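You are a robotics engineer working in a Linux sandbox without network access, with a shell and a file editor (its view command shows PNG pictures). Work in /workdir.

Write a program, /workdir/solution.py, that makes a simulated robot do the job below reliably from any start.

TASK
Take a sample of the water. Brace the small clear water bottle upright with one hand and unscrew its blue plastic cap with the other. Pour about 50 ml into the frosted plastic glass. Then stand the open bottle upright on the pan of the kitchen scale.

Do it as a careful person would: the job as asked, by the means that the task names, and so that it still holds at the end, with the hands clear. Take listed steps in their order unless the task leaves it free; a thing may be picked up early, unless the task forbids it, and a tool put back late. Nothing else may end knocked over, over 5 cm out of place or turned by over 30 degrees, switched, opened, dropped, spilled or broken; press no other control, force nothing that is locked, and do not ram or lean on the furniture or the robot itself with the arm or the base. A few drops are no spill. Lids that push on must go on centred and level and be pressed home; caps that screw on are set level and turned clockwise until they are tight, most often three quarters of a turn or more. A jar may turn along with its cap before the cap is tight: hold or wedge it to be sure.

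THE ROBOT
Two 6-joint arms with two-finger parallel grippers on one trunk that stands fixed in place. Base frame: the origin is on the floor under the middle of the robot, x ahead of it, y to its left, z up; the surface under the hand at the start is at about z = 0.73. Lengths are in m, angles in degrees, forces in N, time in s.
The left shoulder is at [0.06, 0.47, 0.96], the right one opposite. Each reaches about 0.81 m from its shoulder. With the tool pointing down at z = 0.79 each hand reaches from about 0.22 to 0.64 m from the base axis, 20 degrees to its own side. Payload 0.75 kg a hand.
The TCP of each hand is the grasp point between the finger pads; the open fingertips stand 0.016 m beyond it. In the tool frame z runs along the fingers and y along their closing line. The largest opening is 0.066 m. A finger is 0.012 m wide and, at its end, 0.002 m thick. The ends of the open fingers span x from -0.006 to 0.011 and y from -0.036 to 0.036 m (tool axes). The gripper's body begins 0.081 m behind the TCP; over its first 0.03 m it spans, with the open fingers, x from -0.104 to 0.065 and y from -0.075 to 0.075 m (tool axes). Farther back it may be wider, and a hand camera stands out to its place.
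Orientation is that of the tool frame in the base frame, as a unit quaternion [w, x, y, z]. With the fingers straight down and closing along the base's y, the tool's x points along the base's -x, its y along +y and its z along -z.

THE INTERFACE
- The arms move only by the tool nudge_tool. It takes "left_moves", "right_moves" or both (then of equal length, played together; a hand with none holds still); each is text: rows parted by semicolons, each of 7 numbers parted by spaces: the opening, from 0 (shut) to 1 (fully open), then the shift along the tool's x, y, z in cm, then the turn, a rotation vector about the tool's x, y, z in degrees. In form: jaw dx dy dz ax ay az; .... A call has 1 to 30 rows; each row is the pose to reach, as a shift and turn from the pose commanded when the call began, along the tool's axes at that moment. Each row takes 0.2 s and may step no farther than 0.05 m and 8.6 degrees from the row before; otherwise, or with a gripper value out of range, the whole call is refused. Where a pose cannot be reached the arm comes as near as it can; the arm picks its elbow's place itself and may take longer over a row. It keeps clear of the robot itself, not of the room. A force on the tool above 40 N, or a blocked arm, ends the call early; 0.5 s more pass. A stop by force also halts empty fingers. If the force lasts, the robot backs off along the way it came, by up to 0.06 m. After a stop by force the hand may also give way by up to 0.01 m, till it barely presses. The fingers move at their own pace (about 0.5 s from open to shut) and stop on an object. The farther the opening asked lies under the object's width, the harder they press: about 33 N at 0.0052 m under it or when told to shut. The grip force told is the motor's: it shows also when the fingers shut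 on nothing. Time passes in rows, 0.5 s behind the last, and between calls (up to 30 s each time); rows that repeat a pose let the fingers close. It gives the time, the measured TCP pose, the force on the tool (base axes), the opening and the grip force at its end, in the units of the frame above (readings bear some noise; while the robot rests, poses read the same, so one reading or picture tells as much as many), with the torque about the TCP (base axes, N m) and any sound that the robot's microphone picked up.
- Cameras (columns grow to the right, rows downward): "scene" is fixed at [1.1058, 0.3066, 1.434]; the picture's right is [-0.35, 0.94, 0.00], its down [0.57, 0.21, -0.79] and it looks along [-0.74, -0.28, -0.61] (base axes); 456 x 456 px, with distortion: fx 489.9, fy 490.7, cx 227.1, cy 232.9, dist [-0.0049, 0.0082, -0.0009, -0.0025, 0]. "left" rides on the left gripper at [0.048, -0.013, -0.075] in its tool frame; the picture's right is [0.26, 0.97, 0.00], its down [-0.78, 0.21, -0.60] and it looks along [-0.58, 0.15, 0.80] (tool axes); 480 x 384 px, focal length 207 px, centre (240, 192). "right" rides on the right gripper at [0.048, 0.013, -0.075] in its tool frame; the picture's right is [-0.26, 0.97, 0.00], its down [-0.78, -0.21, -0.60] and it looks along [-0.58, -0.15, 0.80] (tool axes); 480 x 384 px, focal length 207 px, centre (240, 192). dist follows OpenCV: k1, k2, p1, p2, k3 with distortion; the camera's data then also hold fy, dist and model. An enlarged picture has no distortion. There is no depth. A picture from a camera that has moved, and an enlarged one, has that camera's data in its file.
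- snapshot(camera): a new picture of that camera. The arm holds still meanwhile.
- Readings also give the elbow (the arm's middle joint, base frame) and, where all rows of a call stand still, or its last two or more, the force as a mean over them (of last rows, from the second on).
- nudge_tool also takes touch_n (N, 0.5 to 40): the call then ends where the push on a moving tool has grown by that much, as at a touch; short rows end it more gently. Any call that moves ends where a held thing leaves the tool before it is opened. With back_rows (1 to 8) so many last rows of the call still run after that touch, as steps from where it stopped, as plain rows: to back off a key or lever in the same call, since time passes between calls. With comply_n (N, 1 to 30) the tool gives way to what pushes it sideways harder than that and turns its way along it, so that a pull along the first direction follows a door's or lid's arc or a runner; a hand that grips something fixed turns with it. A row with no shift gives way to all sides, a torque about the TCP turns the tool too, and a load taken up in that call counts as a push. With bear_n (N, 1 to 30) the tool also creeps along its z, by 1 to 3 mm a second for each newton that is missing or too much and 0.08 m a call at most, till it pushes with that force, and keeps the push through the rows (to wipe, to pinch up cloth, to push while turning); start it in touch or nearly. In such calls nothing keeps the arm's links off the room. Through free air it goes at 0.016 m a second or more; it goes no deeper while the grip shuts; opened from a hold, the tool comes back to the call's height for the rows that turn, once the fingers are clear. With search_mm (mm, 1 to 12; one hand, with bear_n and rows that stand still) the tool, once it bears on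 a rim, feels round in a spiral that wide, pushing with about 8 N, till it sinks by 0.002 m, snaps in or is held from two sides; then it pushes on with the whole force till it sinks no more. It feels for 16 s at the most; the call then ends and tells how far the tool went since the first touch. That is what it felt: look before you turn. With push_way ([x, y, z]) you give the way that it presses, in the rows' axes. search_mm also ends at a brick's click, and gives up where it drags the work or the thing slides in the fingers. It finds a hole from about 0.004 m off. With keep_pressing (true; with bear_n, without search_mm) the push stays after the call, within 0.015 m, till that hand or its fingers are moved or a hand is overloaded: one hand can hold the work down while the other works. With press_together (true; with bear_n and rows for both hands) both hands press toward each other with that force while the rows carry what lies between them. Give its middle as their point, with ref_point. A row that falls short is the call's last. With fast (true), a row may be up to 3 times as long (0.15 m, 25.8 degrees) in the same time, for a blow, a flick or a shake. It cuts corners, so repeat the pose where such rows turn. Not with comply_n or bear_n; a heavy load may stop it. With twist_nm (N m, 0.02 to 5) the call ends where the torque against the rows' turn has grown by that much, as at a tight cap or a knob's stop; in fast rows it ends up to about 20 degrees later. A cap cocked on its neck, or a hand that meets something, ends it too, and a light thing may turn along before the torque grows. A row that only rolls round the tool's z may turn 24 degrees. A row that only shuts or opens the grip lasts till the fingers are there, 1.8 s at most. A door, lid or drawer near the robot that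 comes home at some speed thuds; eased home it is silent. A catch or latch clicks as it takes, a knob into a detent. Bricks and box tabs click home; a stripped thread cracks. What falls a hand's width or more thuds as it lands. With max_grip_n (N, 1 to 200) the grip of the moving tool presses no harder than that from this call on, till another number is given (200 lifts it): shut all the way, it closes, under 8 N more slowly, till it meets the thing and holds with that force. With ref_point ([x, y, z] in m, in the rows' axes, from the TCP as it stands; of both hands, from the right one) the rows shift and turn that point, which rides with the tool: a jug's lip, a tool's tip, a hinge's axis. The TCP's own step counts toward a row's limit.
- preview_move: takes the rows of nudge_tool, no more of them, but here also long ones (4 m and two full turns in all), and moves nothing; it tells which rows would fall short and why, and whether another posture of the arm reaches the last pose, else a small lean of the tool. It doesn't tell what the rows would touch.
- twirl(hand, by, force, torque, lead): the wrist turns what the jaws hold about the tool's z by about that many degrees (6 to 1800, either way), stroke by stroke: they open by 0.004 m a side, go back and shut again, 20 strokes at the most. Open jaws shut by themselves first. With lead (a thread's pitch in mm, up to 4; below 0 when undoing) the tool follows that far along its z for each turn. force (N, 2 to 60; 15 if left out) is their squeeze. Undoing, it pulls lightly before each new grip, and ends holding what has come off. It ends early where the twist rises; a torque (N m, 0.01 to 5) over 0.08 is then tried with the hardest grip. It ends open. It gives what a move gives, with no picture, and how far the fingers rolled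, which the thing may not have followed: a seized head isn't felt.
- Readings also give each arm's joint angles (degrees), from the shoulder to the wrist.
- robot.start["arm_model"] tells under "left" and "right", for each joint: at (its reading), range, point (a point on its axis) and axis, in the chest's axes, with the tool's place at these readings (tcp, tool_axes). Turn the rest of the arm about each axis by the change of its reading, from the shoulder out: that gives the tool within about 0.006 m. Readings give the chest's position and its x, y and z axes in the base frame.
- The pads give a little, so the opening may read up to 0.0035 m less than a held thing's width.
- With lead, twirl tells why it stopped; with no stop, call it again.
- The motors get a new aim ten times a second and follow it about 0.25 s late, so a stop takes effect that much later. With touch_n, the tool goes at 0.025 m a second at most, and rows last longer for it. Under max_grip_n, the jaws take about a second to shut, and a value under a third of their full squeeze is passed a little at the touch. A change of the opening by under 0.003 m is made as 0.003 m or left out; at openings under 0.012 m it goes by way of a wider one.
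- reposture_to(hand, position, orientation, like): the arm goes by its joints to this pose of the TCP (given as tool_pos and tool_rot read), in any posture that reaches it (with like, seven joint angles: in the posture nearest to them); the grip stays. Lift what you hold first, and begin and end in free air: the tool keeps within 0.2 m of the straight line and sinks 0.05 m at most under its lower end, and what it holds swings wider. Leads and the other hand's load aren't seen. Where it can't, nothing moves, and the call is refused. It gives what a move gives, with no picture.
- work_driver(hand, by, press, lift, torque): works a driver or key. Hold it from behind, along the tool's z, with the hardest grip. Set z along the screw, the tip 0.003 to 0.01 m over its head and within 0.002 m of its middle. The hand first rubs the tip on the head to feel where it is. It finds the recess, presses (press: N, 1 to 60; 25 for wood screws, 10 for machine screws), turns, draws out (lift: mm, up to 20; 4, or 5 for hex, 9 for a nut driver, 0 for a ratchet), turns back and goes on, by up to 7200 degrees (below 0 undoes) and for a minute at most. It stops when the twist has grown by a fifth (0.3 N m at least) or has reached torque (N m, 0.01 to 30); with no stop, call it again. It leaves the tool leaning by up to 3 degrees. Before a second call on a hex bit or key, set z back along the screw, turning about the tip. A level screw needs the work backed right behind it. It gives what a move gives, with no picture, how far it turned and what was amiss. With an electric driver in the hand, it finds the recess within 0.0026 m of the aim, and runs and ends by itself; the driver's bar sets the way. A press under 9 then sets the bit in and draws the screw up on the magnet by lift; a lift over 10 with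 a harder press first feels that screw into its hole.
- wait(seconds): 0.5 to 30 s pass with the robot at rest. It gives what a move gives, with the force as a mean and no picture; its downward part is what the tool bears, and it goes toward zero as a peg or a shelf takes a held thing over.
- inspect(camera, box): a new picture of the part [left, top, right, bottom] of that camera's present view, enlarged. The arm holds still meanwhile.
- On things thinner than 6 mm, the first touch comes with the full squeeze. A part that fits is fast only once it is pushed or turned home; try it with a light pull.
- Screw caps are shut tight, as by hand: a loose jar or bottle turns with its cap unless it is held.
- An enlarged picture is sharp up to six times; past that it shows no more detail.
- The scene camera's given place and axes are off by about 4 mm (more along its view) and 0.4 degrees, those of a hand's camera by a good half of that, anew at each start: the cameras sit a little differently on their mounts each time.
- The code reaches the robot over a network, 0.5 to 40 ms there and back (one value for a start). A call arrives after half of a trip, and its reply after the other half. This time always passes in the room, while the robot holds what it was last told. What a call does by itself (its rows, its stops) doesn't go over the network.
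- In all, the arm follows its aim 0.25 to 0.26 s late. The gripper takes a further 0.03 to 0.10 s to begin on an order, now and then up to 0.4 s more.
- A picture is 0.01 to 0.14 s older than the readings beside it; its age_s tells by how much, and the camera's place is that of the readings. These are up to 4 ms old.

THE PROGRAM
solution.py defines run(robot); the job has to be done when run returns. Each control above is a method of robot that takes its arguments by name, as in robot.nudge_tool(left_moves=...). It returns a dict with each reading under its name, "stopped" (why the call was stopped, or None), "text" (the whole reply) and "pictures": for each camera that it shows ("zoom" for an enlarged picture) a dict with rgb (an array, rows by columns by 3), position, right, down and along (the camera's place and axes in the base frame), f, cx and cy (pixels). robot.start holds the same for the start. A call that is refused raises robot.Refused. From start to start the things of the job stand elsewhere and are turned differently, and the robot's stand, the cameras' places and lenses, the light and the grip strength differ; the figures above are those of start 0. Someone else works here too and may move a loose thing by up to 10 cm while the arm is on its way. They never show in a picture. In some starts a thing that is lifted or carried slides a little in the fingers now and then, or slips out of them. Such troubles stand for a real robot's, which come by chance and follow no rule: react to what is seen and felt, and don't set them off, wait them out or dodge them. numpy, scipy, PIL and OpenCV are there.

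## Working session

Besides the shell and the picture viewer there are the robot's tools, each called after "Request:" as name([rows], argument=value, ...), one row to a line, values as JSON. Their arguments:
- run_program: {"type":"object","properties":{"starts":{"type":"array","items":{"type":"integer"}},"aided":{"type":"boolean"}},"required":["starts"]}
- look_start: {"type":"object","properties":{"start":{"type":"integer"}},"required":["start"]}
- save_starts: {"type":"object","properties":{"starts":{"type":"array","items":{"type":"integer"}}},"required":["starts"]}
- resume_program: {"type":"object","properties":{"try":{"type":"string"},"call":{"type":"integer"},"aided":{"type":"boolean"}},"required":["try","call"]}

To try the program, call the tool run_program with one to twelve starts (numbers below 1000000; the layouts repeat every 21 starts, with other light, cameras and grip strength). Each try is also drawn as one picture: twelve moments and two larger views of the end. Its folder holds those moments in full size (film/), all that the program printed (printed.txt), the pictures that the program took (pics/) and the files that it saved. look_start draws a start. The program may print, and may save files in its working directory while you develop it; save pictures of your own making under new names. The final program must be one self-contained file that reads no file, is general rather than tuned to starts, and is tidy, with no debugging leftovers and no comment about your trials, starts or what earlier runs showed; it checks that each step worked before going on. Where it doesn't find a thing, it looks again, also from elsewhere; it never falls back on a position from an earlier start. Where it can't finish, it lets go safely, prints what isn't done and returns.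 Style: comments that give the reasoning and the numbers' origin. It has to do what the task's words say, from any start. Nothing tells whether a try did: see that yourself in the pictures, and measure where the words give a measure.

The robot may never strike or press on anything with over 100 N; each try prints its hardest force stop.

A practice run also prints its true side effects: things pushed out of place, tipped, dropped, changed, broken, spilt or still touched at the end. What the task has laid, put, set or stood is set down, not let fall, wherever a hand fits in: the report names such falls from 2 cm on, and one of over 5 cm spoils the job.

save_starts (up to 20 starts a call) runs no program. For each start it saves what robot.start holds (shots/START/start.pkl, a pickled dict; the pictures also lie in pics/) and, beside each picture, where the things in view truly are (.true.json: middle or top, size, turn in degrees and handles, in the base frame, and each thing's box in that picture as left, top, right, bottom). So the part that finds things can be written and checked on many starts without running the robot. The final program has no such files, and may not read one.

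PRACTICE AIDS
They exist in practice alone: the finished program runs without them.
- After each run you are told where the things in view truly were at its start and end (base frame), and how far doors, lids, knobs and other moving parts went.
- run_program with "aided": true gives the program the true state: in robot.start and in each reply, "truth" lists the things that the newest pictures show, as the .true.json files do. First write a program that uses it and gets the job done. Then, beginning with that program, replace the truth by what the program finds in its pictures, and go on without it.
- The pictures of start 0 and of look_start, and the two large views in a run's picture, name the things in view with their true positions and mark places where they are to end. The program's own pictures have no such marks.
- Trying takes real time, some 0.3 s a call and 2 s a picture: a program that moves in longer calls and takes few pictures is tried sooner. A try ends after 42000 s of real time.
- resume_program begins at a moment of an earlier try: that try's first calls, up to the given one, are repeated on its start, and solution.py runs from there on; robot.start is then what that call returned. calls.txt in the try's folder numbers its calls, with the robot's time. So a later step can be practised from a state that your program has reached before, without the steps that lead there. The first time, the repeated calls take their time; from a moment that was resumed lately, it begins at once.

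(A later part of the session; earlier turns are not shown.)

```bash
cd /workdir && cat src/g_job.py
```

```text
# ---------------------------------------------------------------------------------- the job

BODY_FORCE, CAP_FORCE = 28, 25  # N: enough for a hand-tight cap, and the bottle's thin wall still springs back
GRIP_HEIGHT = 0.105  # on the label, as near the water's middle as the camera below the hand allows
GRIP_PITCH = 10  # takes the wrist 2 cm over the glass, should that stand behind the hand
CAP_REACH = 0.011  # the cap's middle beyond the TCP, so that the fingertips miss the neck's ring
LOW_CARRY = 0.013  # of the shut bottle's foot: just clear, since it hangs by its cap alone
HIGH_CARRY = 0.1  # of the open bottle's foot: 3 cm over the glass
EASY_STRETCH = 0.66  # from the left shoulder; 5 cm farther out it can stall under the full bottle
START_TILT, LAST_TILT = 40, 100  # a nearly full bottle begins to pour at 50, an empty one ends at 100
FINE_TILT = 76  # from here on the water's surface is over 70 cm2, so that small steps are needed
ENOUGH_ML = SAMPLE_ML - 4  # the least that can be added is about 8 ml
SINK = 0.006  # a thing is set down this far past where it should bear; the soft arm then presses with a few N
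STOP_LAG = 0.5  # s that water still comes: the arm's delay of 0.25, tipping back, and the fall

# A pour: the azimuth that the bottle tips toward, the tool's before it tips, and the least height of both.
Plan = collections.namedtuple("Plan", "toward azimuth floor")


def on_table(point, height=0.0):
    return np.append(point[:2], TABLE + height)


class Job:
    def __init__(self, robot):
        self.bench = Bench(robot)
        self.left, self.right, self.where = self.bench.left, self.bench.right, self.bench.where
        self.left_is_level = False
        self.hold = None  # while the left hand has the bottle
        self.spot = self.azimuth = None  # where the left hand took it, and from which way
        self.gauge = Gauge(self.bench)

    # ------------------------------------------------------------------ getting ready

    def look_round(self):
        bench = self.bench
        missing = [thing for thing in LEVEL if not bench.search("scene", thing, bench.first["scene"])]
        for arm in (self.left, self.right):
            bench.park(arm)
            bench.overviews.append(bench.snapshot(arm.side))
        bench.overviews.append(bench.snapshot("scene"))
        for thing in missing:
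            bench.locate(thing, (self.left, self.right), bench.overviews[-1])
        bench.survey(self.left, 4)
        bench.survey(self.right, 3)

    def grip_pose(self, foot, azimuth, back=0.0, rise=0.0):
        """The left hand nearly level at the bottle on this foot, its pads 5 mm past the widest line."""
        return foot + UP * (GRIP_HEIGHT + rise) + heading(azimuth) * (0.005 - back), tool_axes(azimuth, GRIP_PITCH)

    def way_in(self, table, foot, spare):
        """The best azimuth for the left hand to come to a bottle on this foot or leave it, and its worth.

        The worth is the hand's clearance up to 28 mm, less a little for a turned wrist.
        """
        best = (None, 0.0)
        for swivel in (0, 10, -10, 20, -20, 30, -30):
            azimuth = self.left.bearing(foot) + swivel
            low = [self.grip_pose(foot, azimuth, back) for back in (0.0, 0.045, 0.09)]
            high = [self.grip_pose(foot, azimuth, rise=HIGH_CARRY), self.grip_pose(foot, azimuth, 0.14, 0.2)]
            worth = min(0.028, *(table.clearance(place + HAND @ axes.T) for place, axes in low)) - 0.0002 * abs(swivel)
            if worth > best[1] and self.left.solve(low + high, self.left.posture(foot, -50), spare):
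                best = (azimuth, worth)
        return best

    def approach(self, table, cap, wanted):
        """The way in to the bottle under this cap, if it is worth enough and the cap can be turned there."""
        if self.right.from_above(cap + UP * 0.09, spare=6) is not None:
            azimuth, worth = self.way_in(table, on_table(cap), spare=8)
            if worth > wanted:
                return azimuth, worth
        return None, -np.inf

    def overstretch(self, point):
        return max(0.0, gap_on_table(point, self.left.shoulder) - EASY_STRETCH)

    def work_spot(self, table):
        """The nearest bare spot, with a clear way to it, where both hands can work on the bottle."""
        cap, best = self.where("cap"), (None, -np.inf)
        spots = level_grid(REACH_MIDDLE, REACH_HALF, LEVEL["cap"], 0.025).reshape(-1, 3)
        spots = spots[(table.room(spots) > BOTTLE_RADIUS + 0.035) & (gap_on_table(spots, self.right.shoulder) < 0.52)
                      & (gap_on_table(spots, self.left.shoulder) < 0.74)]
        for spot in spots[np.argsort(gap_on_table(spots, cap))]:
            # 1 cm of clearance is worth a way of 25 cm, or 5 cm of overstretch.
            toll = 0.04 * gap_on_table(spot, cap) + 0.2 * self.overstretch(spot)
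            way = table.room(np.linspace(cap, spot, 30))
            if 0.028 - toll > best[1] and way.min() > min(BOTTLE_RADIUS + 0.02, way[0] - 0.003):
                worth = self.approach(table, spot, 0.008)[1] - toll
                if worth > best[1]:
                    best = (spot, worth)
        if best[0] is None:
            raise Unfinished("there is no free spot where both hands reach the bottle")
        return best[0]

    def take_cap(self, pitch, roll, force):
        """Shut the right hand on the cap, correcting by its camera on the way down.

        Returns False, with the hand above the bottle, if the cap is not where it was expected.
        """
        arm, bench, planned = self.right, self.bench, self.where("cap")
        above = arm.from_above(planned + UP * 0.1, pitch, roll)
        if above is None:
            return False
        arm.glide(above)
        axes = arm.pose(above)[1]
        for rise in (0.1, 0.04, 0.0):
            arm.move(self.where("cap") - axes[:, 2] * CAP_REACH + UP * rise * 0.9, axes, step=0.012)
            arm.settle(0.001 + 0.04 * rise)
            if not bench.sight("right", "cap", half=0.04) or gap_on_table(self.where("cap"), planned) > 0.025:
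                arm.move(*arm.pose(above))
                return False
        arm.move(self.where("cap") - axes[:, 2] * CAP_REACH, axes)
        arm.settle()
        arm.grip(force)
        if not self.holds_cap():
            arm.release()
            arm.move(*arm.pose(above))
            return False
        return True

    def holds_cap(self):
        return abs(self.right.gap - 2 * CAP_RADIUS) < 0.006

    def move_bottle(self, spot):
        """Carry the shut bottle by its cap, just clear of the table."""
        arm, cap = self.right, self.where("cap")
        # A leaning hand reaches farther; it leans enough to keep the elbow well bent, if it can.
        pitch = next((pitch for spare, flattest in ((35, 55), (10, 40)) for pitch in range(90, flattest - 1, -5)
                      if all(arm.from_above(end + UP * 0.1, pitch, spare=spare) is not None for end in (cap, spot))),
                     None)
        if pitch is None:
            raise Unfinished("the bottle is out of the right hand's reach")
        if not self.take_cap(pitch, 0, CAP_FORCE):
            return
        axes = tool_axes(arm.bearing(spot), pitch)
        place = spot - axes[:, 2] * CAP_REACH
        try:
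            arm.shift(UP * LOW_CARRY, step=0.005)
            arm.settle(0.003)
            arm.move(place + UP * LOW_CARRY, axes, step=0.012)
            arm.settle(0.003)
            arm.move(place - UP * SINK, step=0.004, free=False)
            arm.sink()
        finally:
            arm.release()
            place, axes = arm.pose()
            self.bench.calibration.new_spot("cap", place + axes[:, 2] * CAP_REACH)
            arm.shift(UP * 0.06, step=0.015)
        self.bench.sight("right", "cap")

    # ------------------------------------------------------------------ bracing and opening

    def level_left_hand(self, azimuth):
        """Turn the left hand from pointing down to level, high above the table."""
        arm, place = self.left, on_table(self.left.shoulder + 0.46 * heading(azimuth / 2), SAFE_HEIGHT - TABLE + 0.03)
        arm.swing(arm.solve([(place, tool_axes(azimuth / 2, GRIP_PITCH))], arm.posture(place, -50))[0])
        self.left_is_level = True

    def sight_label(self, foot, half=0.025):
        """The foot of the upright bottle whose label the left camera shows near this foot; or None."""
        label = find_label(self.bench.snapshot("left"), foot + UP * LABEL_MIDDLE, half)
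        return None if label is None else np.append(label[:2], foot[2])

    def close_on_bottle(self, foot, azimuth):
        """Come up to the bottle, steering by its label, and shut the left hand. False if it is not there."""
        arm = self.left
        for back in (0.09, 0.06):
            arm.move(*self.grip_pose(foot, azimuth, back), step=0.02)
            arm.settle(0.002)
            foot = self.sight_label(foot)
            if foot is None:
                return False
        arm.move(*self.grip_pose(foot, azimuth, 0.055))
        arm.settle(0.0008)
        arm.move(*self.grip_pose(foot, azimuth), step=0.006)
        arm.grip(BODY_FORCE)
        # The thin wall gives by about 1 cm under the pads.
        if not 0.042 < arm.gap < 2 * BOTTLE_RADIUS + 0.002:
            arm.release()
            arm.move(*self.grip_pose(foot, azimuth, 0.09), step=0.008)
            return False
        self.hold, self.spot, self.azimuth = Hold(self.bench, foot), foot, azimuth
        return True

    def grip_bottle(self, azimuth):
        """Bring the left hand down behind the bottle and take it, unless something has moved meanwhile."""
        arm, bench = self.left, self.bench
        foot, glass = on_table(self.where("cap")), self.where("glass")
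        if not self.left_is_level:
            self.level_left_hand(azimuth)
        waiting = arm.solve([self.grip_pose(foot, azimuth, 0.14, 0.2)], arm.posture(foot, -50))[0]
        arm.glide(waiting)
        try:
            arm.move(*self.grip_pose(foot, azimuth, 0.14, 0.12), step=0.02)  # the camera level with the cap
            bench.sight("scene", "glass", half=0.11)
            seen = bench.sight("left", "cap") or bench.sight("scene", "cap")
            if (seen and gap_on_table(self.where("cap"), foot) < 0.02
                    and gap_on_table(self.where("glass"), glass) < 0.015):
                self.close_on_bottle(on_table(self.where("cap")), azimuth)
        finally:
            if self.hold is None:
                arm.release()
                arm.move(*arm.pose(waiting))

    def brace(self):
        """End with the left hand holding the bottle on the table, where the right can reach its cap."""
        wanted, slack = 0.016, 0.02
        for _ in range(6):
            self.bench.locate("cap", (self.right,))
            self.bench.locate("glass", (self.right,))
            table = FreeTable(self.bench)
            azimuth = self.approach(table, self.where("cap"), wanted)[0]
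            if azimuth is None or self.overstretch(self.where("cap")) > slack:
                if self.left_is_level:
                    self.level_left_hand(0.0)
                try:
                    self.move_bottle(self.work_spot(table))
                finally:
                    self.bench.park(self.right)
                wanted, slack = 0.005, 0.09  # there is no better spot than this one
            else:
                self.grip_bottle(azimuth)
                if self.hold:
                    return
        raise Unfinished("the left hand gets no hold of the bottle")

    def unscrew(self):
        """Turn the cap left by nearly the wrist's whole range, till a light pull lifts it off."""
        arm, turned = self.right, False
        self.bench.calibration.new_spot("cap", self.spot)  # the grip may have shifted it a little
        for force in (CAP_FORCE, CAP_FORCE, 33, 33, 33):  # 33 N is all that the fingers have
            if not self.take_cap(90, -160, force):
                if turned and not self.bench.sight("right", "cap"):
                    print("the cap has fallen off the bottle")
                    return
                continue
            (place, axes), apart, turned = arm.pose(arm.aim), arm.pose()[0] - self.left.pose()[0], True
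            try:
                # The thread lifts the cap by 3 to 8 mm, so only 18 mm more between the hands prove it free.
                arm.follow([(place + UP * 0.005 * share, rotation(UP * np.radians(320) * share) @ axes)
                            for share in np.linspace(0, 1, 44)[1:]], free=False)
                arm.move(place + UP * 0.03, step=0.003, free=False)
                if self.holds_cap() and (arm.pose()[0] - self.left.pose()[0] - apart)[2] > 0.018:
                    arm.shift(UP * 0.04, step=0.012)
                    if self.holds_cap():
                        return
                else:
                    arm.move(place + UP * 0.005, step=0.004, free=False)
            except Interrupted as trouble:
                print("gripping the cap anew:", trouble)
            arm.release()
            arm.move(place + UP * 0.09)
        raise Unfinished("the cap does not come off")

    def lay_cap_down(self):
        """Set the cap on bare table, far enough off for the hand's camera mount to miss the bottle."""
        arm, table, bottle = self.right, FreeTable(self.bench), self.spot
        if not self.holds_cap():
            self.bench.park(arm)
            return
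        spots = level_grid(REACH_MIDDLE, REACH_HALF, TABLE + CAP_HEIGHT / 2 + CAP_REACH, 0.02).reshape(-1, 3)
        reach = gap_on_table(spots, arm.shoulder)
        spots = spots[(reach > 0.3) & (reach < 0.5) & (spots[:, 0] > 0.31) & (gap_on_table(spots, bottle) > 0.2)
                      & (spots[:, 1] < bottle[1])]
        spot = spots[np.argmax(np.minimum(table.room(spots), 0.13) - 0.1 * gap_on_table(spots, bottle))]
        if table.room(spot) < 0.05:
            raise Unfinished("there is no room for the cap")
        arm.glide(arm.from_above(on_table(spot, BOTTLE_HEIGHT + 0.07)))
        arm.move(spot + UP * 0.02)
        arm.settle(0.003)
        self.leave_cap(spot)
        self.bench.park(arm)

    def leave_cap(self, spot):
        """Let go of the cap with the TCP at this spot, and end 2 cm higher without it.

        The light cap may cling to a finger; pressed on the table, it is pushed loose along the pad.
        """
        arm = self.right
        for depth in (-0.002, SINK, 1.5 * SINK, 2 * SINK):
            arm.move(spot - UP * depth, step=0.005, free=False)
            arm.sink()
            arm.release()
            arm.move(spot + UP * 0.02, step=0.005)
            arm.settle(0.003)
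            if not self.cap_came_up():
                return
            print("the cap clings to a finger")
        raise Unfinished("the cap does not stay on the table")

    def cap_came_up(self):
        """Whether the cap is at a finger of the open right hand, and has made half of its 2 cm rise."""
< truncated lines 293-310 >
...azimuth, step=0.016, free=True):
        """Move the open bottle, as plumb as the wrist can make it. At 8 cm a second the water stays calm."""
        for plumb in (1.0, 0.7, 0.4):
            with contextlib.suppress(Unreachable):
                self.left.move(*self.standing(foot, azimuth, plumb), step=step, turn=4, free=free)
                return
        self.left.move(*self.standing(foot, azimuth, 0.0), step=step, turn=4, free=free)

    def check_hold(self):
        self.hold.update()
        if not self.hold.firm:
            raise Interrupted("the bottle has slipped")

    def drawn_in(self, foot):
        """The place toward the left shoulder where lifting gets easy, or as far as the table is bare."""
        way = foot - np.linspace(0, self.overstretch(foot), 8)[:, None] * heading(self.left.bearing(foot))
        bare = np.append(FreeTable(self.bench).room(way[1:]) > BOTTLE_RADIUS + 0.012, False)
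        return way[np.argmin(bare)]

    def take_anew(self):
        """Find the open bottle where it left the hand, if need be from other sides, and take it."""
        table = FreeTable(self.bench)
        for swivel, half in ((0, 0.05), (0, 0.11), (15, 0.11), (-15, 0.11)):
            with contextlib.suppress(Unreachable):
                self.left.move(*self.grip_pose(self.spot, self.azimuth + swivel, 0.13, 0.03), step=0.02)
                self.left.settle(0.003)
                foot = self.sight_label(self.spot, half)
                azimuth = None if foot is None else self.way_in(table, foot, spare=4)[0]
                if azimuth is not None and self.close_on_bottle(foot, azimuth):
                    return
        raise Unfinished("the bottle does not stand where it left the hand")

    def lift(self):
        """Raise the open bottle, looking at its seat on the way, and take it anew if it has slipped."""
        for _ in range(6):
            if self.hold is None:
                self.take_anew()
            try:
                self.check_hold()
                for height in (0.03, HIGH_CARRY):
                    foot = self.held_foot()
                    if foot[2] < TABLE + height - 0.01:
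                        self.carry(on_table(self.drawn_in(foot), height), azimuth_of(self.left.pose()[1][:, 2]))
                        self.left.settle(0.004)
                        self.check_hold()
                return
            except Interrupted as trouble:
                print("taking the bottle anew:", trouble)
                self.put_back()
        raise Unfinished("the bottle cannot be lifted in a firm hold")

    def set_down(self, foot, azimuth):
        """Lower the bottle till its foot bears, which holds the tool back above its aim, and let go."""
        arm = self.left
        if self.held_foot()[2] - foot[2] > 0.03:
            self.carry(foot + UP * 0.025, azimuth)
            arm.settle(0.002)
        for depth in np.arange(SINK, 0.045, SINK):
            self.carry(foot - UP * depth, azimuth, step=0.004, free=False)
            arm.sink()
            if arm.off_aim()[2] > SINK / 2:
                break
        self.let_go_of_bottle()

    def let_go_of_bottle(self):
        """Open the left hand and draw it straight back, as the fingers clear the wall by only 2 mm."""
        self.left.release()
        self.hold = None
        self.left.shift(-0.09 * heading(azimuth_of(self.left.pose(self.left.aim)[1][:, 2])) + UP * 0.005, step=0.008)

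    def put_back(self):
        """Stand the bottle where it was taken from; or, if it has dropped out, note where to look for it."""
        self.hold.update()
        foot = self.held_foot()
        if self.left.gap < MOUTH_RADIUS:
            self.spot = on_table(foot, SCALE_HEIGHT * (gap_on_table(foot, self.where("scale")) < SCALE_WIDTH / 2))
            self.azimuth = azimuth_of(self.left.pose()[1][:, 2])
            self.let_go_of_bottle()
            return
        if gap_on_table(foot, self.spot) > 0.03:
            for place in (foot, self.spot):
                self.carry(on_table(place, HIGH_CARRY), self.azimuth)
        self.set_down(self.spot, self.azimuth)

    def withdraw(self):
        """Take the empty left hand up and back, clear of everything."""
        place, axes = self.left.pose(self.left.aim)
        self.left.move(on_table(place - 0.04 * axes[:, 2], SAFE_HEIGHT - TABLE))

    # ------------------------------------------------------------------ pouring

    def load(self):
        """Points of the left hand and round the held bottle's foot, in the tool's axes."""
        return np.vstack([HAND, self.hold.foot + ring(BOTTLE_RADIUS, count=16) @ self.standing(UP, 0.0)[1]])

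    def pouring(self, plan, tilt):
        """The left tool's pose for the bottle tilted by so much with its lip over the glass."""
        way = heading(plan.toward)
        turn = rotation(np.cross(UP, way) * np.radians(tilt))
        axes = turn @ self.standing(UP, plan.azimuth)[1]
        lip = axes @ self.hold.mouth() + turn @ way * MOUTH_RADIUS
        # The lip keeps 26 mm above the rim, or as much more as keeps hand and foot above the plan's
        # floor. It stops short of the middle by what the stream arcs forward, at 0.09 m/s.
        fall = max(0.026, plan.floor + lip[2] - (self.load() @ axes[2]).min() - GLASS_HEIGHT)
        return on_table(self.where("glass"), GLASS_HEIGHT + fall) - way * 0.09 * np.sqrt(2 * fall / 9.81) - lip, axes

    def beside_glass(self, plan):
        """The foot's place and the tool's azimuth from which the bottle is tipped."""
        return on_table(self.where("glass"), HIGH_CARRY) - 0.075 * heading(plan.toward), plan.azimuth

    def plan_pour(self):
        """A way to pour that clears everything with the lip low, and the right arm's joints to watch it.

        The bottle tips to the hand's right, by a roll of the wrist, and lies on the lower finger.
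        Tipping it forward as well raises the gripper's rail, but only the pads' friction holds it that
        way, and from about 30 degrees on it would swivel between them.
        """
        table, glass, load, choices = FreeTable(self.bench), self.where("glass"), self.load(), []
        for swivel, forward, floor in itertools.product(range(-36, 61, 12), (0, 12), (0.033, 0.048, 0.065)):
            azimuth = self.left.bearing(glass) + swivel
            plan = Plan(azimuth - 90 + forward, azimuth, floor)
            poses = [self.pouring(plan, tilt) for tilt in (START_TILT, 55, 70, 85, LAST_TILT)]
            room = min(table.clearance(place + load @ axes.T) for place, axes in poses)
            if room > 0.012:
                toll = 0.3 * poses[3][0][2] + 0.00005 * abs(swivel) + 0.0002 * forward
                choices.append((min(room, 0.015) - toll, plan, [self.standing(*self.beside_glass(plan))] + poses))
        for _, plan, poses in sorted(choices, key=lambda choice: -choice[0]):
            if self.left.solve(poses, self.left.posture(glass, -50), spare=8):
                lookout = self.lookout(plan)
                if lookout is not None:
                    return plan, lookout
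        raise Unfinished("the hands cannot pour and watch where the glass stands")

    def lookout(self, plan):
        """Joints that give the right camera a clear view of the glass past the left hand; or None.

        From 53 degrees above, the opening shows the far wall right down to the floor. For a far
        glass the hand has to point forward, and then rolls to turn its camera down.
        """
        arm, choices = self.right, []
        middle = on_table(self.where("glass"), 0.03)
        poses = [self.standing(*self.beside_glass(plan))]
        poses += [self.pouring(plan, tilt) for tilt in (START_TILT, 60, 80, 90)]
        left = cKDTree(np.vstack([place + HAND @ axes.T for place, axes in poses]))
        for swivel, pitch, roll in itertools.product(range(-20, 61, 10), range(90, 10, -10), (0, -90, 90, -160, 160)):
            sight = tool_axes(arm.bearing(middle) + swivel, 53)[:, 2]
            eye = middle - 0.36 * sight
            axes = tool_axes(arm.bearing(eye), pitch) @ rotation(UP * np.radians(roll))
            place = eye - axes @ arm.eye
            view = np.linalg.norm(np.cross(left.data - middle, sight), axis=1).min()
            if view > 0.025 and sight @ axes @ arm.eye_axes[:, 2] > np.cos(np.radians(33)):
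                apart = left.query(place + HAND @ axes.T)[0].min()
                toll = 0.0001 * abs(swivel) + 0.00002 * (90 - pitch + abs(roll))
                if apart > 0.035:
                    choices.append((min(view, 0.045) + min(apart, 0.06) - toll, place, axes, roll))
        for spare, (_, place, axes, roll) in itertools.product((30, 4), sorted(choices, key=lambda choice: -choice[0])):
            path = arm.solve([(place, axes)], arm.posture(place, 60, roll), spare)
            if path and self.bench.in_sight(arm, path[0], "glass"):
                return path[0]
        return None

    def pour(self):
        """Bring the bottle and the right camera to the glass, fill that, and right the bottle again."""
        bench = self.bench
        if self.gauge.volume > ENOUGH_ML:
            return
        self.lift()
        bench.search("scene", "glass")
        glass, (plan, lookout) = self.where("glass"), self.plan_pour()
        self.carry(*self.beside_glass(plan))
        try:
            self.right.glide(lookout)
            self.right.settle(0.004)
            if not bench.search("right", "glass"):
                bench.locate("glass", (self.right,))
                raise Interrupted("the glass was not under the bottle")
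            if gap_on_table(self.where("glass"), glass) > 0.015:
                raise Interrupted("the glass has moved")
            self.check_hold()
            try:
                self.left.move(*self.pouring(plan, START_TILT), step=0.012, turn=5)
                self.left.settle(0.003)
                self.gauge.aim()
                print(f"poured {self.fill(plan):.0f} ml")
            finally:
                self.tip_back(plan, START_TILT)
                self.carry(*self.beside_glass(plan))
        finally:
            bench.park(self.right)

    def tip_back(self, plan, tilt):
        """Come back to this tilt by 7 degrees a row, with the lip kept over the glass for the last drops."""
        now = np.degrees(np.arccos(min(1.0, (self.left.pose(self.left.aim)[1] @ self.hold.axis)[2])))
        if now > tilt + 1:
            tilts = np.linspace(now, tilt, int(np.ceil((now - tilt) / 7.5)) + 1)[1:]
            self.left.follow([self.pouring(plan, each) for each in tilts], hold=0)

    def tip_on(self, plan, tilt):
        """Tip on from this tilt, step by step, till the water is about to reach the mark; returns that tilt.

        Past the first drops each degree lets up to 15 ml more out, and 4 degrees give 10 ml a second.
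        A mere trickle runs back along the neck and drips off, so the steps stay large till water collects.
        """
        stepped, flow = self.bench.now, 0.0
        while tilt < LAST_TILT:
            if flow < 1:
                self.check_hold()
                self.hold.sight_mouth()
            volume, flow = self.gauge.read()
            missing = SAMPLE_ML - volume
            if missing < 2 + flow * STOP_LAG:  # running water reads about 2 ml low
                return tilt
            if (flow < 1 and volume < 3) or (missing > 3 * flow and self.bench.now > stepped + 1.2):
                tilt += 2 if volume < 3 or (missing > 25 and tilt < FINE_TILT) else 1 if missing > 12 else 0.5
                self.left.follow([self.pouring(plan, tilt)], hold=0)
                stepped = self.bench.now
            else:
                self.bench.pause(0.1)
        raise Unfinished(f"the bottle gave only {self.gauge.volume:.0f} ml")

    def fill(self, plan):
        """Pour, read the calm water, and top it up if it falls short; returns the ml."""
        tilt = START_TILT
        for slack in range(6):  # it gets less particular with each top-up
            tilt = max(self.tip_on(plan, tilt) - 14, START_TILT - 10)  # far enough back to stop the stream at once
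            self.tip_back(plan, tilt)
            volume = self.gauge.at_rest()
            if volume > ENOUGH_ML - slack:
                return volume
        raise Unfinished(f"the glass holds only {volume:.0f} ml")

    # ------------------------------------------------------------------ finishing

    def stand_on_scale(self):
        bench = self.bench
        self.lift()
        try:
            bench.locate("scale", (self.right,))
        except Lost:
            print("the left arm hides the scale; going by where it was last seen")
        pan = self.where("scale")
        azimuth = self.way_in(FreeTable(bench), pan, spare=4)[0]
        if azimuth is None:
            raise Unfinished("the left hand has no way to the scale")
        self.carry(on_table(pan, HIGH_CARRY), azimuth)
        self.check_hold()
        bench.sight("scene", "scale", half=0.11)
        if gap_on_table(self.where("scale"), pan) > 0.015:
            raise Interrupted("the scale has moved")
        self.spot, self.azimuth = self.where("scale"), azimuth
        self.set_down(self.spot, azimuth)
        self.left.move(*self.grip_pose(self.spot, azimuth, 0.09))
        foot = self.sight_label(self.spot)
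        self.withdraw()
        if foot is None:
            raise Unfinished("the bottle is not seen upright on the pan")

    def give_up(self):
        """Set down whatever is held and take the hands away, as far as that can be done."""
        def clear_right_hand():
            if self.hold and self.holds_cap():
                self.lay_cap_down()
            self.right.release()
            self.bench.park(self.right)

        def clear_left_hand():
            if self.hold:
                self.put_back()
            self.withdraw()

        for step in (clear_right_hand, clear_left_hand):
            try:
                persist(step)
            except Unfinished as trouble:
                print("a hand could not be cleared:", trouble)


def persist(step, tries=5):
    """Do a step, and begin it again whenever it is interrupted."""
    for _ in range(tries - 1):
        try:
            return step()
        except Interrupted as trouble:
            print("trying again:", trouble)
    return step()


def run(robot):
    job = Job(robot)
    steps = {"finding the things": job.look_round, "bracing the bottle": job.brace,
             "unscrewing the cap": job.unscrew, "laying the cap down": job.lay_cap_down,
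             "pouring the sample": job.pour, "standing the bottle on the scale": job.stand_on_scale}
    for done, step in enumerate(steps.values()):
        try:
            persist(step)
        except Exception as trouble:  # whatever went wrong, the bottle must not stay in the air
            print(f"giving up: {trouble}. Not done: {', '.join(list(steps)[done:])}")
            job.give_up()
            return
    print("done")
```

```bash
cd /workdir && cat src/c_arm.py
```

```text
# ---------------------------------------------------------------------------------- the arms

JOINTS = [0, 1, 3, 4, 5, 6]  # the third of the seven joints told is a dummy
WRIST_PITCH = 4

# Friction holds a joint till its command is this far ahead (half the width of its dead band).
# These are the low ends of what the readings show, since too much would overshoot.
DEAD_BAND = np.radians([0.1, 0.9, 0.35, 0.15, 0.2, 0.15])
SAG = np.radians([0.0, -1.2, 0.0, 0.0, 0.0, 0.0])  # the middle of that band under the arm's weight
SAG_RANGE = np.radians([[-1.5, -4.6, -2.5, -1.5, -1.5, -1.5], [1.5, 0.0, 1.0, 1.5, 1.5, 1.5]])  # from empty to loaded
STILL = np.radians(0.12)  # a joint that is to move less than this keeps its side of the band


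class Interrupted(Unfinished):
    """A step was cut short and may be begun again."""


class Overloaded(Interrupted):
    """A move was stopped by the force reading."""


class Unreachable(Interrupted):
    """A move cannot be made from here."""


class Arm:
    """One arm, commanded in true poses: the readings' errors and the joints' lag are made up for."""

    def __init__(self, bench, side):
        self.bench, self.side = bench, side
        start = bench.robot.start
        model, chest = start["arm_model"][side], np.array(start["chest position"])
        self.zero, self.limits = np.radians(model["at"])[JOINTS], np.radians(model["range"])[JOINTS]
        self.pivots, self.spins = np.array(model["point"])[JOINTS] + chest, unit(np.array(model["axis"])[JOINTS])
        self.tcp = np.array(model["tcp"]) + chest
        self.tool = Rotation.from_matrix(np.transpose(model["tool_axes"])).as_matrix()
        self.shoulder = self.pivots[1]
        self.error = np.zeros(len(ARM_SPREAD))  # kept up to date by Calibration
        self.read(start)
        self.aim, self.sag, self.way = self.joints, SAG.copy(), np.zeros(6)
        self.commanded, self.opening = None, 1.0
        view, (place, axes) = View(start["pictures"][side]), self.chain(self.joints)[:2]
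        self.eye, self.eye_axes = (view.position - place) @ axes, axes.T @ view.axes

    def read(self, reply):
        """Take in the readings. The joints are told to 0.1 degree only; the pose refines them."""
        w, x, y, z = reply[self.side + "_tool_rot"]
        self.joints = self.inverse(np.array(reply[self.side + "_tool_pos"]),
                                   Rotation.from_quat([x, y, z, w]).as_matrix(),
                                   np.radians(reply[self.side + "_joint angles"])[JOINTS])[0]
        self.gap, self.force = reply[self.side + "_finger_gap"], reply[self.side + "_contact_force"]

    def chain(self, joints, error=None):
        """The tool's place and axes, and each joint's axis and pivot: as read, or with an error."""
        turn, shift = np.eye(3), np.zeros(3)
        if error is not None:
            joints, turn = joints + error[:6], rotation([error[6], error[7], 0])
            shift = self.shoulder - turn @ self.shoulder + error[8:11]
        spins, pivots = np.empty((6, 3)), np.empty((6, 3))
        for i in range(6):
            spins[i], pivots[i] = turn @ self.spins[i], turn @ self.pivots[i] + shift
            turn = turn @ rotation(self.spins[i] * (joints[i] - self.zero[i]))
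            shift = pivots[i] - turn @ self.pivots[i]
        return turn @ self.tcp + shift, turn @ self.tool, spins, pivots

    def inverse(self, place, axes, joints, error=None):
        """Joints for a pose by damped least squares, and what is left over (a radian as 0.2 m)."""
        for _ in range(40):
            at, turned, spins, pivots = self.chain(joints, error)
            miss = np.append(place - at, 0.2 * cv2.Rodrigues(axes @ turned.T)[0])
            if np.linalg.norm(miss) < 3e-5:
                break
            jacobian = np.vstack([np.cross(spins, at - pivots).T, 0.2 * spins.T])
            step = jacobian.T @ np.linalg.solve(jacobian @ jacobian.T + 2e-5 * np.eye(6), miss)
            joints = np.clip(joints + step * min(1.0, 0.4 / np.abs(step).max()), *self.limits.T)
        return joints, np.linalg.norm(miss)

    def pose(self, joints=None):
        """The tool's true place and axes, now or at given joints."""
        return self.chain(self.joints if joints is None else joints, self.error)[:2]

    def bearing(self, point):
        return azimuth_of(point - self.shoulder)

    def posture(self, point, wrist_pitch, roll=0.0):
        """Rough joints for reaching toward a point, to start a search from."""
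        return np.radians([self.bearing(point) * np.sign(self.spins[0, 2]), 25, 95, 0, wrist_pitch,
                           roll * np.sign(self.spins[5] @ self.tool[:, 2])])

    def from_above(self, place, pitch=90.0, roll=0.0, spare=0.0):
        """Joints that point the tool down and outward at a place, the wrist rolled left; or None."""
        path = self.solve([(place, tool_axes(self.bearing(place), pitch))], self.posture(place, 60), spare)
        if path is None:
            return None
        _, axes, spins, _ = self.chain(path[0])
        return np.append(path[0][:5], np.radians(roll) * -np.sign(spins[5] @ axes[:, 2]))

    def solve(self, poses, seed=None, spare=0.0):
        """Joints for a row of true poses, or None unless all can be followed in one posture.

        The robot drops rows where the wrist or the elbow is nearly straight, so both keep 12
        degrees from that; spare adds to the margins when a plan has to allow for corrections.
        """
        joints, path = self.aim if seed is None else seed, []
        bent = np.sign(joints[WRIST_PITCH])
        for place, axes in poses:
            joints, miss = self.inverse(place, axes, joints, self.error)
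            room = np.degrees(np.minimum(joints - self.limits[:, 0], self.limits[:, 1] - joints))
            if (miss > 5e-4 or room.min() < 3 + spare / 2 or room[2] < 12 + spare
                    or np.degrees(joints[WRIST_PITCH]) * bent < 12 + spare):
                return None
            path.append(joints)
        return path

    def play(self, path, free=True):
        """Go through these joint angles, and take a move through free air up again if force stops it.

        At a long stretch the joints' friction alone can read as the 40 N that stop a move.
        """
        for _ in range(2 if free else 0):
            try:
                self.steer(path, free)
                return
            except Overloaded:
                path = path[np.argmin(np.abs(path - self.joints).max(axis=1)):]
        self.steer(path, free)

    def steer(self, path, free):
        """Go through these joint angles, one to a row, with the command ahead by each joint's lag.

        Only a move in free air tells of that lag; what one in touch misses by is left alone.
        """
        if self.commanded is None:
            self.swing(self.joints)
        began, steady, steps, pose = self.joints, self.joints if free else self.aim, [], self.commanded
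        for joints in path:
            moving = np.abs(joints - steady) > STILL
            self.way = np.where(moving, np.sign(joints - steady), self.way)
            steady = np.where(moving, joints, steady)
            # Crossing the dead band lengthens a row, which may step 0.05 m and 8.6 degrees at most.
            steps += between(pose, self.chain(joints + self.sag + self.way * DEAD_BAND)[:2], 0.048, 8.3)
            pose = steps[-1]
        self.aim = path[-1]
        for first in range(0, len(steps), 30):
            self.send(steps[first:first + 30])
        # What a joint has missed by shows its sag, if it has moved or is yet to start moving.
        miss = self.aim - self.joints
        telling = (miss * self.way > 0) | ((self.joints - began) * self.way > STILL)
        self.sag = np.clip(self.sag + 0.8 * miss * telling * free, *SAG_RANGE)

    def send(self, poses, **options):
        origin, frame = self.commanded
        rows = [[self.opening, *(100 * (place - origin) @ frame), *np.degrees(rotation_vector(frame.T @ axes))]
                for place, axes in poses]
        text = "; ".join(" ".join(f"{value:.3f}" for value in row) for row in rows)
        reply = self.bench.call("nudge_tool", **{self.side + "_moves": text}, **options)
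        self.commanded = poses[-1]
        # Under load and at full reach the tool trails by up to 7 cm; more means that rows were dropped.
        astray = np.linalg.norm(self.chain(self.joints)[0] - poses[-1][0]) > 0.1
        self.check(reply["stopped"] or ("it fell short" if astray else None))

    def check(self, stopped):
        if stopped:
            self.commanded, self.aim = None, self.joints
            raise (Overloaded if "force" in stopped else Interrupted)(f"the {self.side} arm stopped: {stopped}")

    def swing(self, joints):
        """Go by the joints, through a straight wrist if need be; this also resets the command."""
        place, axes = self.chain(joints + self.sag)[:2]
        x, y, z, w = Rotation.from_matrix(axes).as_quat().tolist()
        reply = self.bench.call("reposture_to", hand=self.side, position=place.tolist(), orientation=[w, x, y, z],
                                like=np.insert(np.degrees(joints), 2, 0.0).tolist())
        self.check(reply["stopped"])
        self.commanded, self.aim, self.way = (place, axes), joints, np.zeros(6)

    def follow(self, poses, hold=1, free=True):
        path = self.solve(poses)
        if path is None:
            raise Unreachable(f"the {self.side} arm cannot reach {np.round(poses[-1][0], 2)}")
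        self.play(path + path[-1:] * hold, free)

    def move(self, place, axes=None, step=0.025, turn=6.0, free=True):
        """Go straight to a true pose, by at most step and turn in each row of 0.2 s."""
        start = self.pose(self.aim)
        self.follow(between(start, (place, start[1] if axes is None else axes), step, turn), free=free)

    def shift(self, offset, step=0.025, free=True):
        self.move(self.pose(self.aim)[0] + offset, step=step, free=free)

    def glide(self, joints):
        """Go by the joints without changing posture, which takes the tool round the shoulder."""
        count = int(np.degrees(np.abs(joints - self.aim) * [2.2, 2.2, 1.6, 1, 1, 1]).max() / 7) + 1
        self.play(list(np.linspace(self.aim, joints, count + 1)[1:]) + [joints])

    def off_aim(self):
        return self.pose()[0] - self.pose(self.aim)[0]

    def settle(self, within=0.0012):
        """Repeat the aim till the joints have come to it."""
        for _ in range(6):
            if np.linalg.norm(self.off_aim()) < within and np.abs(self.joints - self.aim).max() < 0.012:
                return
            self.play([self.aim] * 2)

    def sink(self):
        """Press on while friction holds the tool well above its aim; going down, that reads as 12 N at most."""
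        for _ in range(4):
            if self.off_aim()[2] > 0.012 and self.force[2] < 12:
                self.play([self.aim] * 2)

    def fingers(self, opening, rows, **options):
        """Move the fingers with the arm's command left as it is."""
        if self.commanded is None:
            self.swing(self.joints)
        self.opening = opening
        self.send([self.commanded] * rows, **options)

    def grip(self, force):
        self.fingers(0.0, 8, max_grip_n=force)  # that takes 1 s under a force limit, and may begin 0.5 s late

    def release(self):
        self.fingers(1.0, 5)


def between(start, end, step, turn):
    """Poses along the straight way from one pose to another, the last one included."""
    shift, spin = end[0] - start[0], rotation_vector(end[1] @ start[1].T)
    count = int(max(np.linalg.norm(shift) / step, np.degrees(np.linalg.norm(spin)) / turn)) + 1
    return [(start[0] + shift * k / count, rotation(spin * k / count) @ start[1]) for k in range(1, count + 1)]
```

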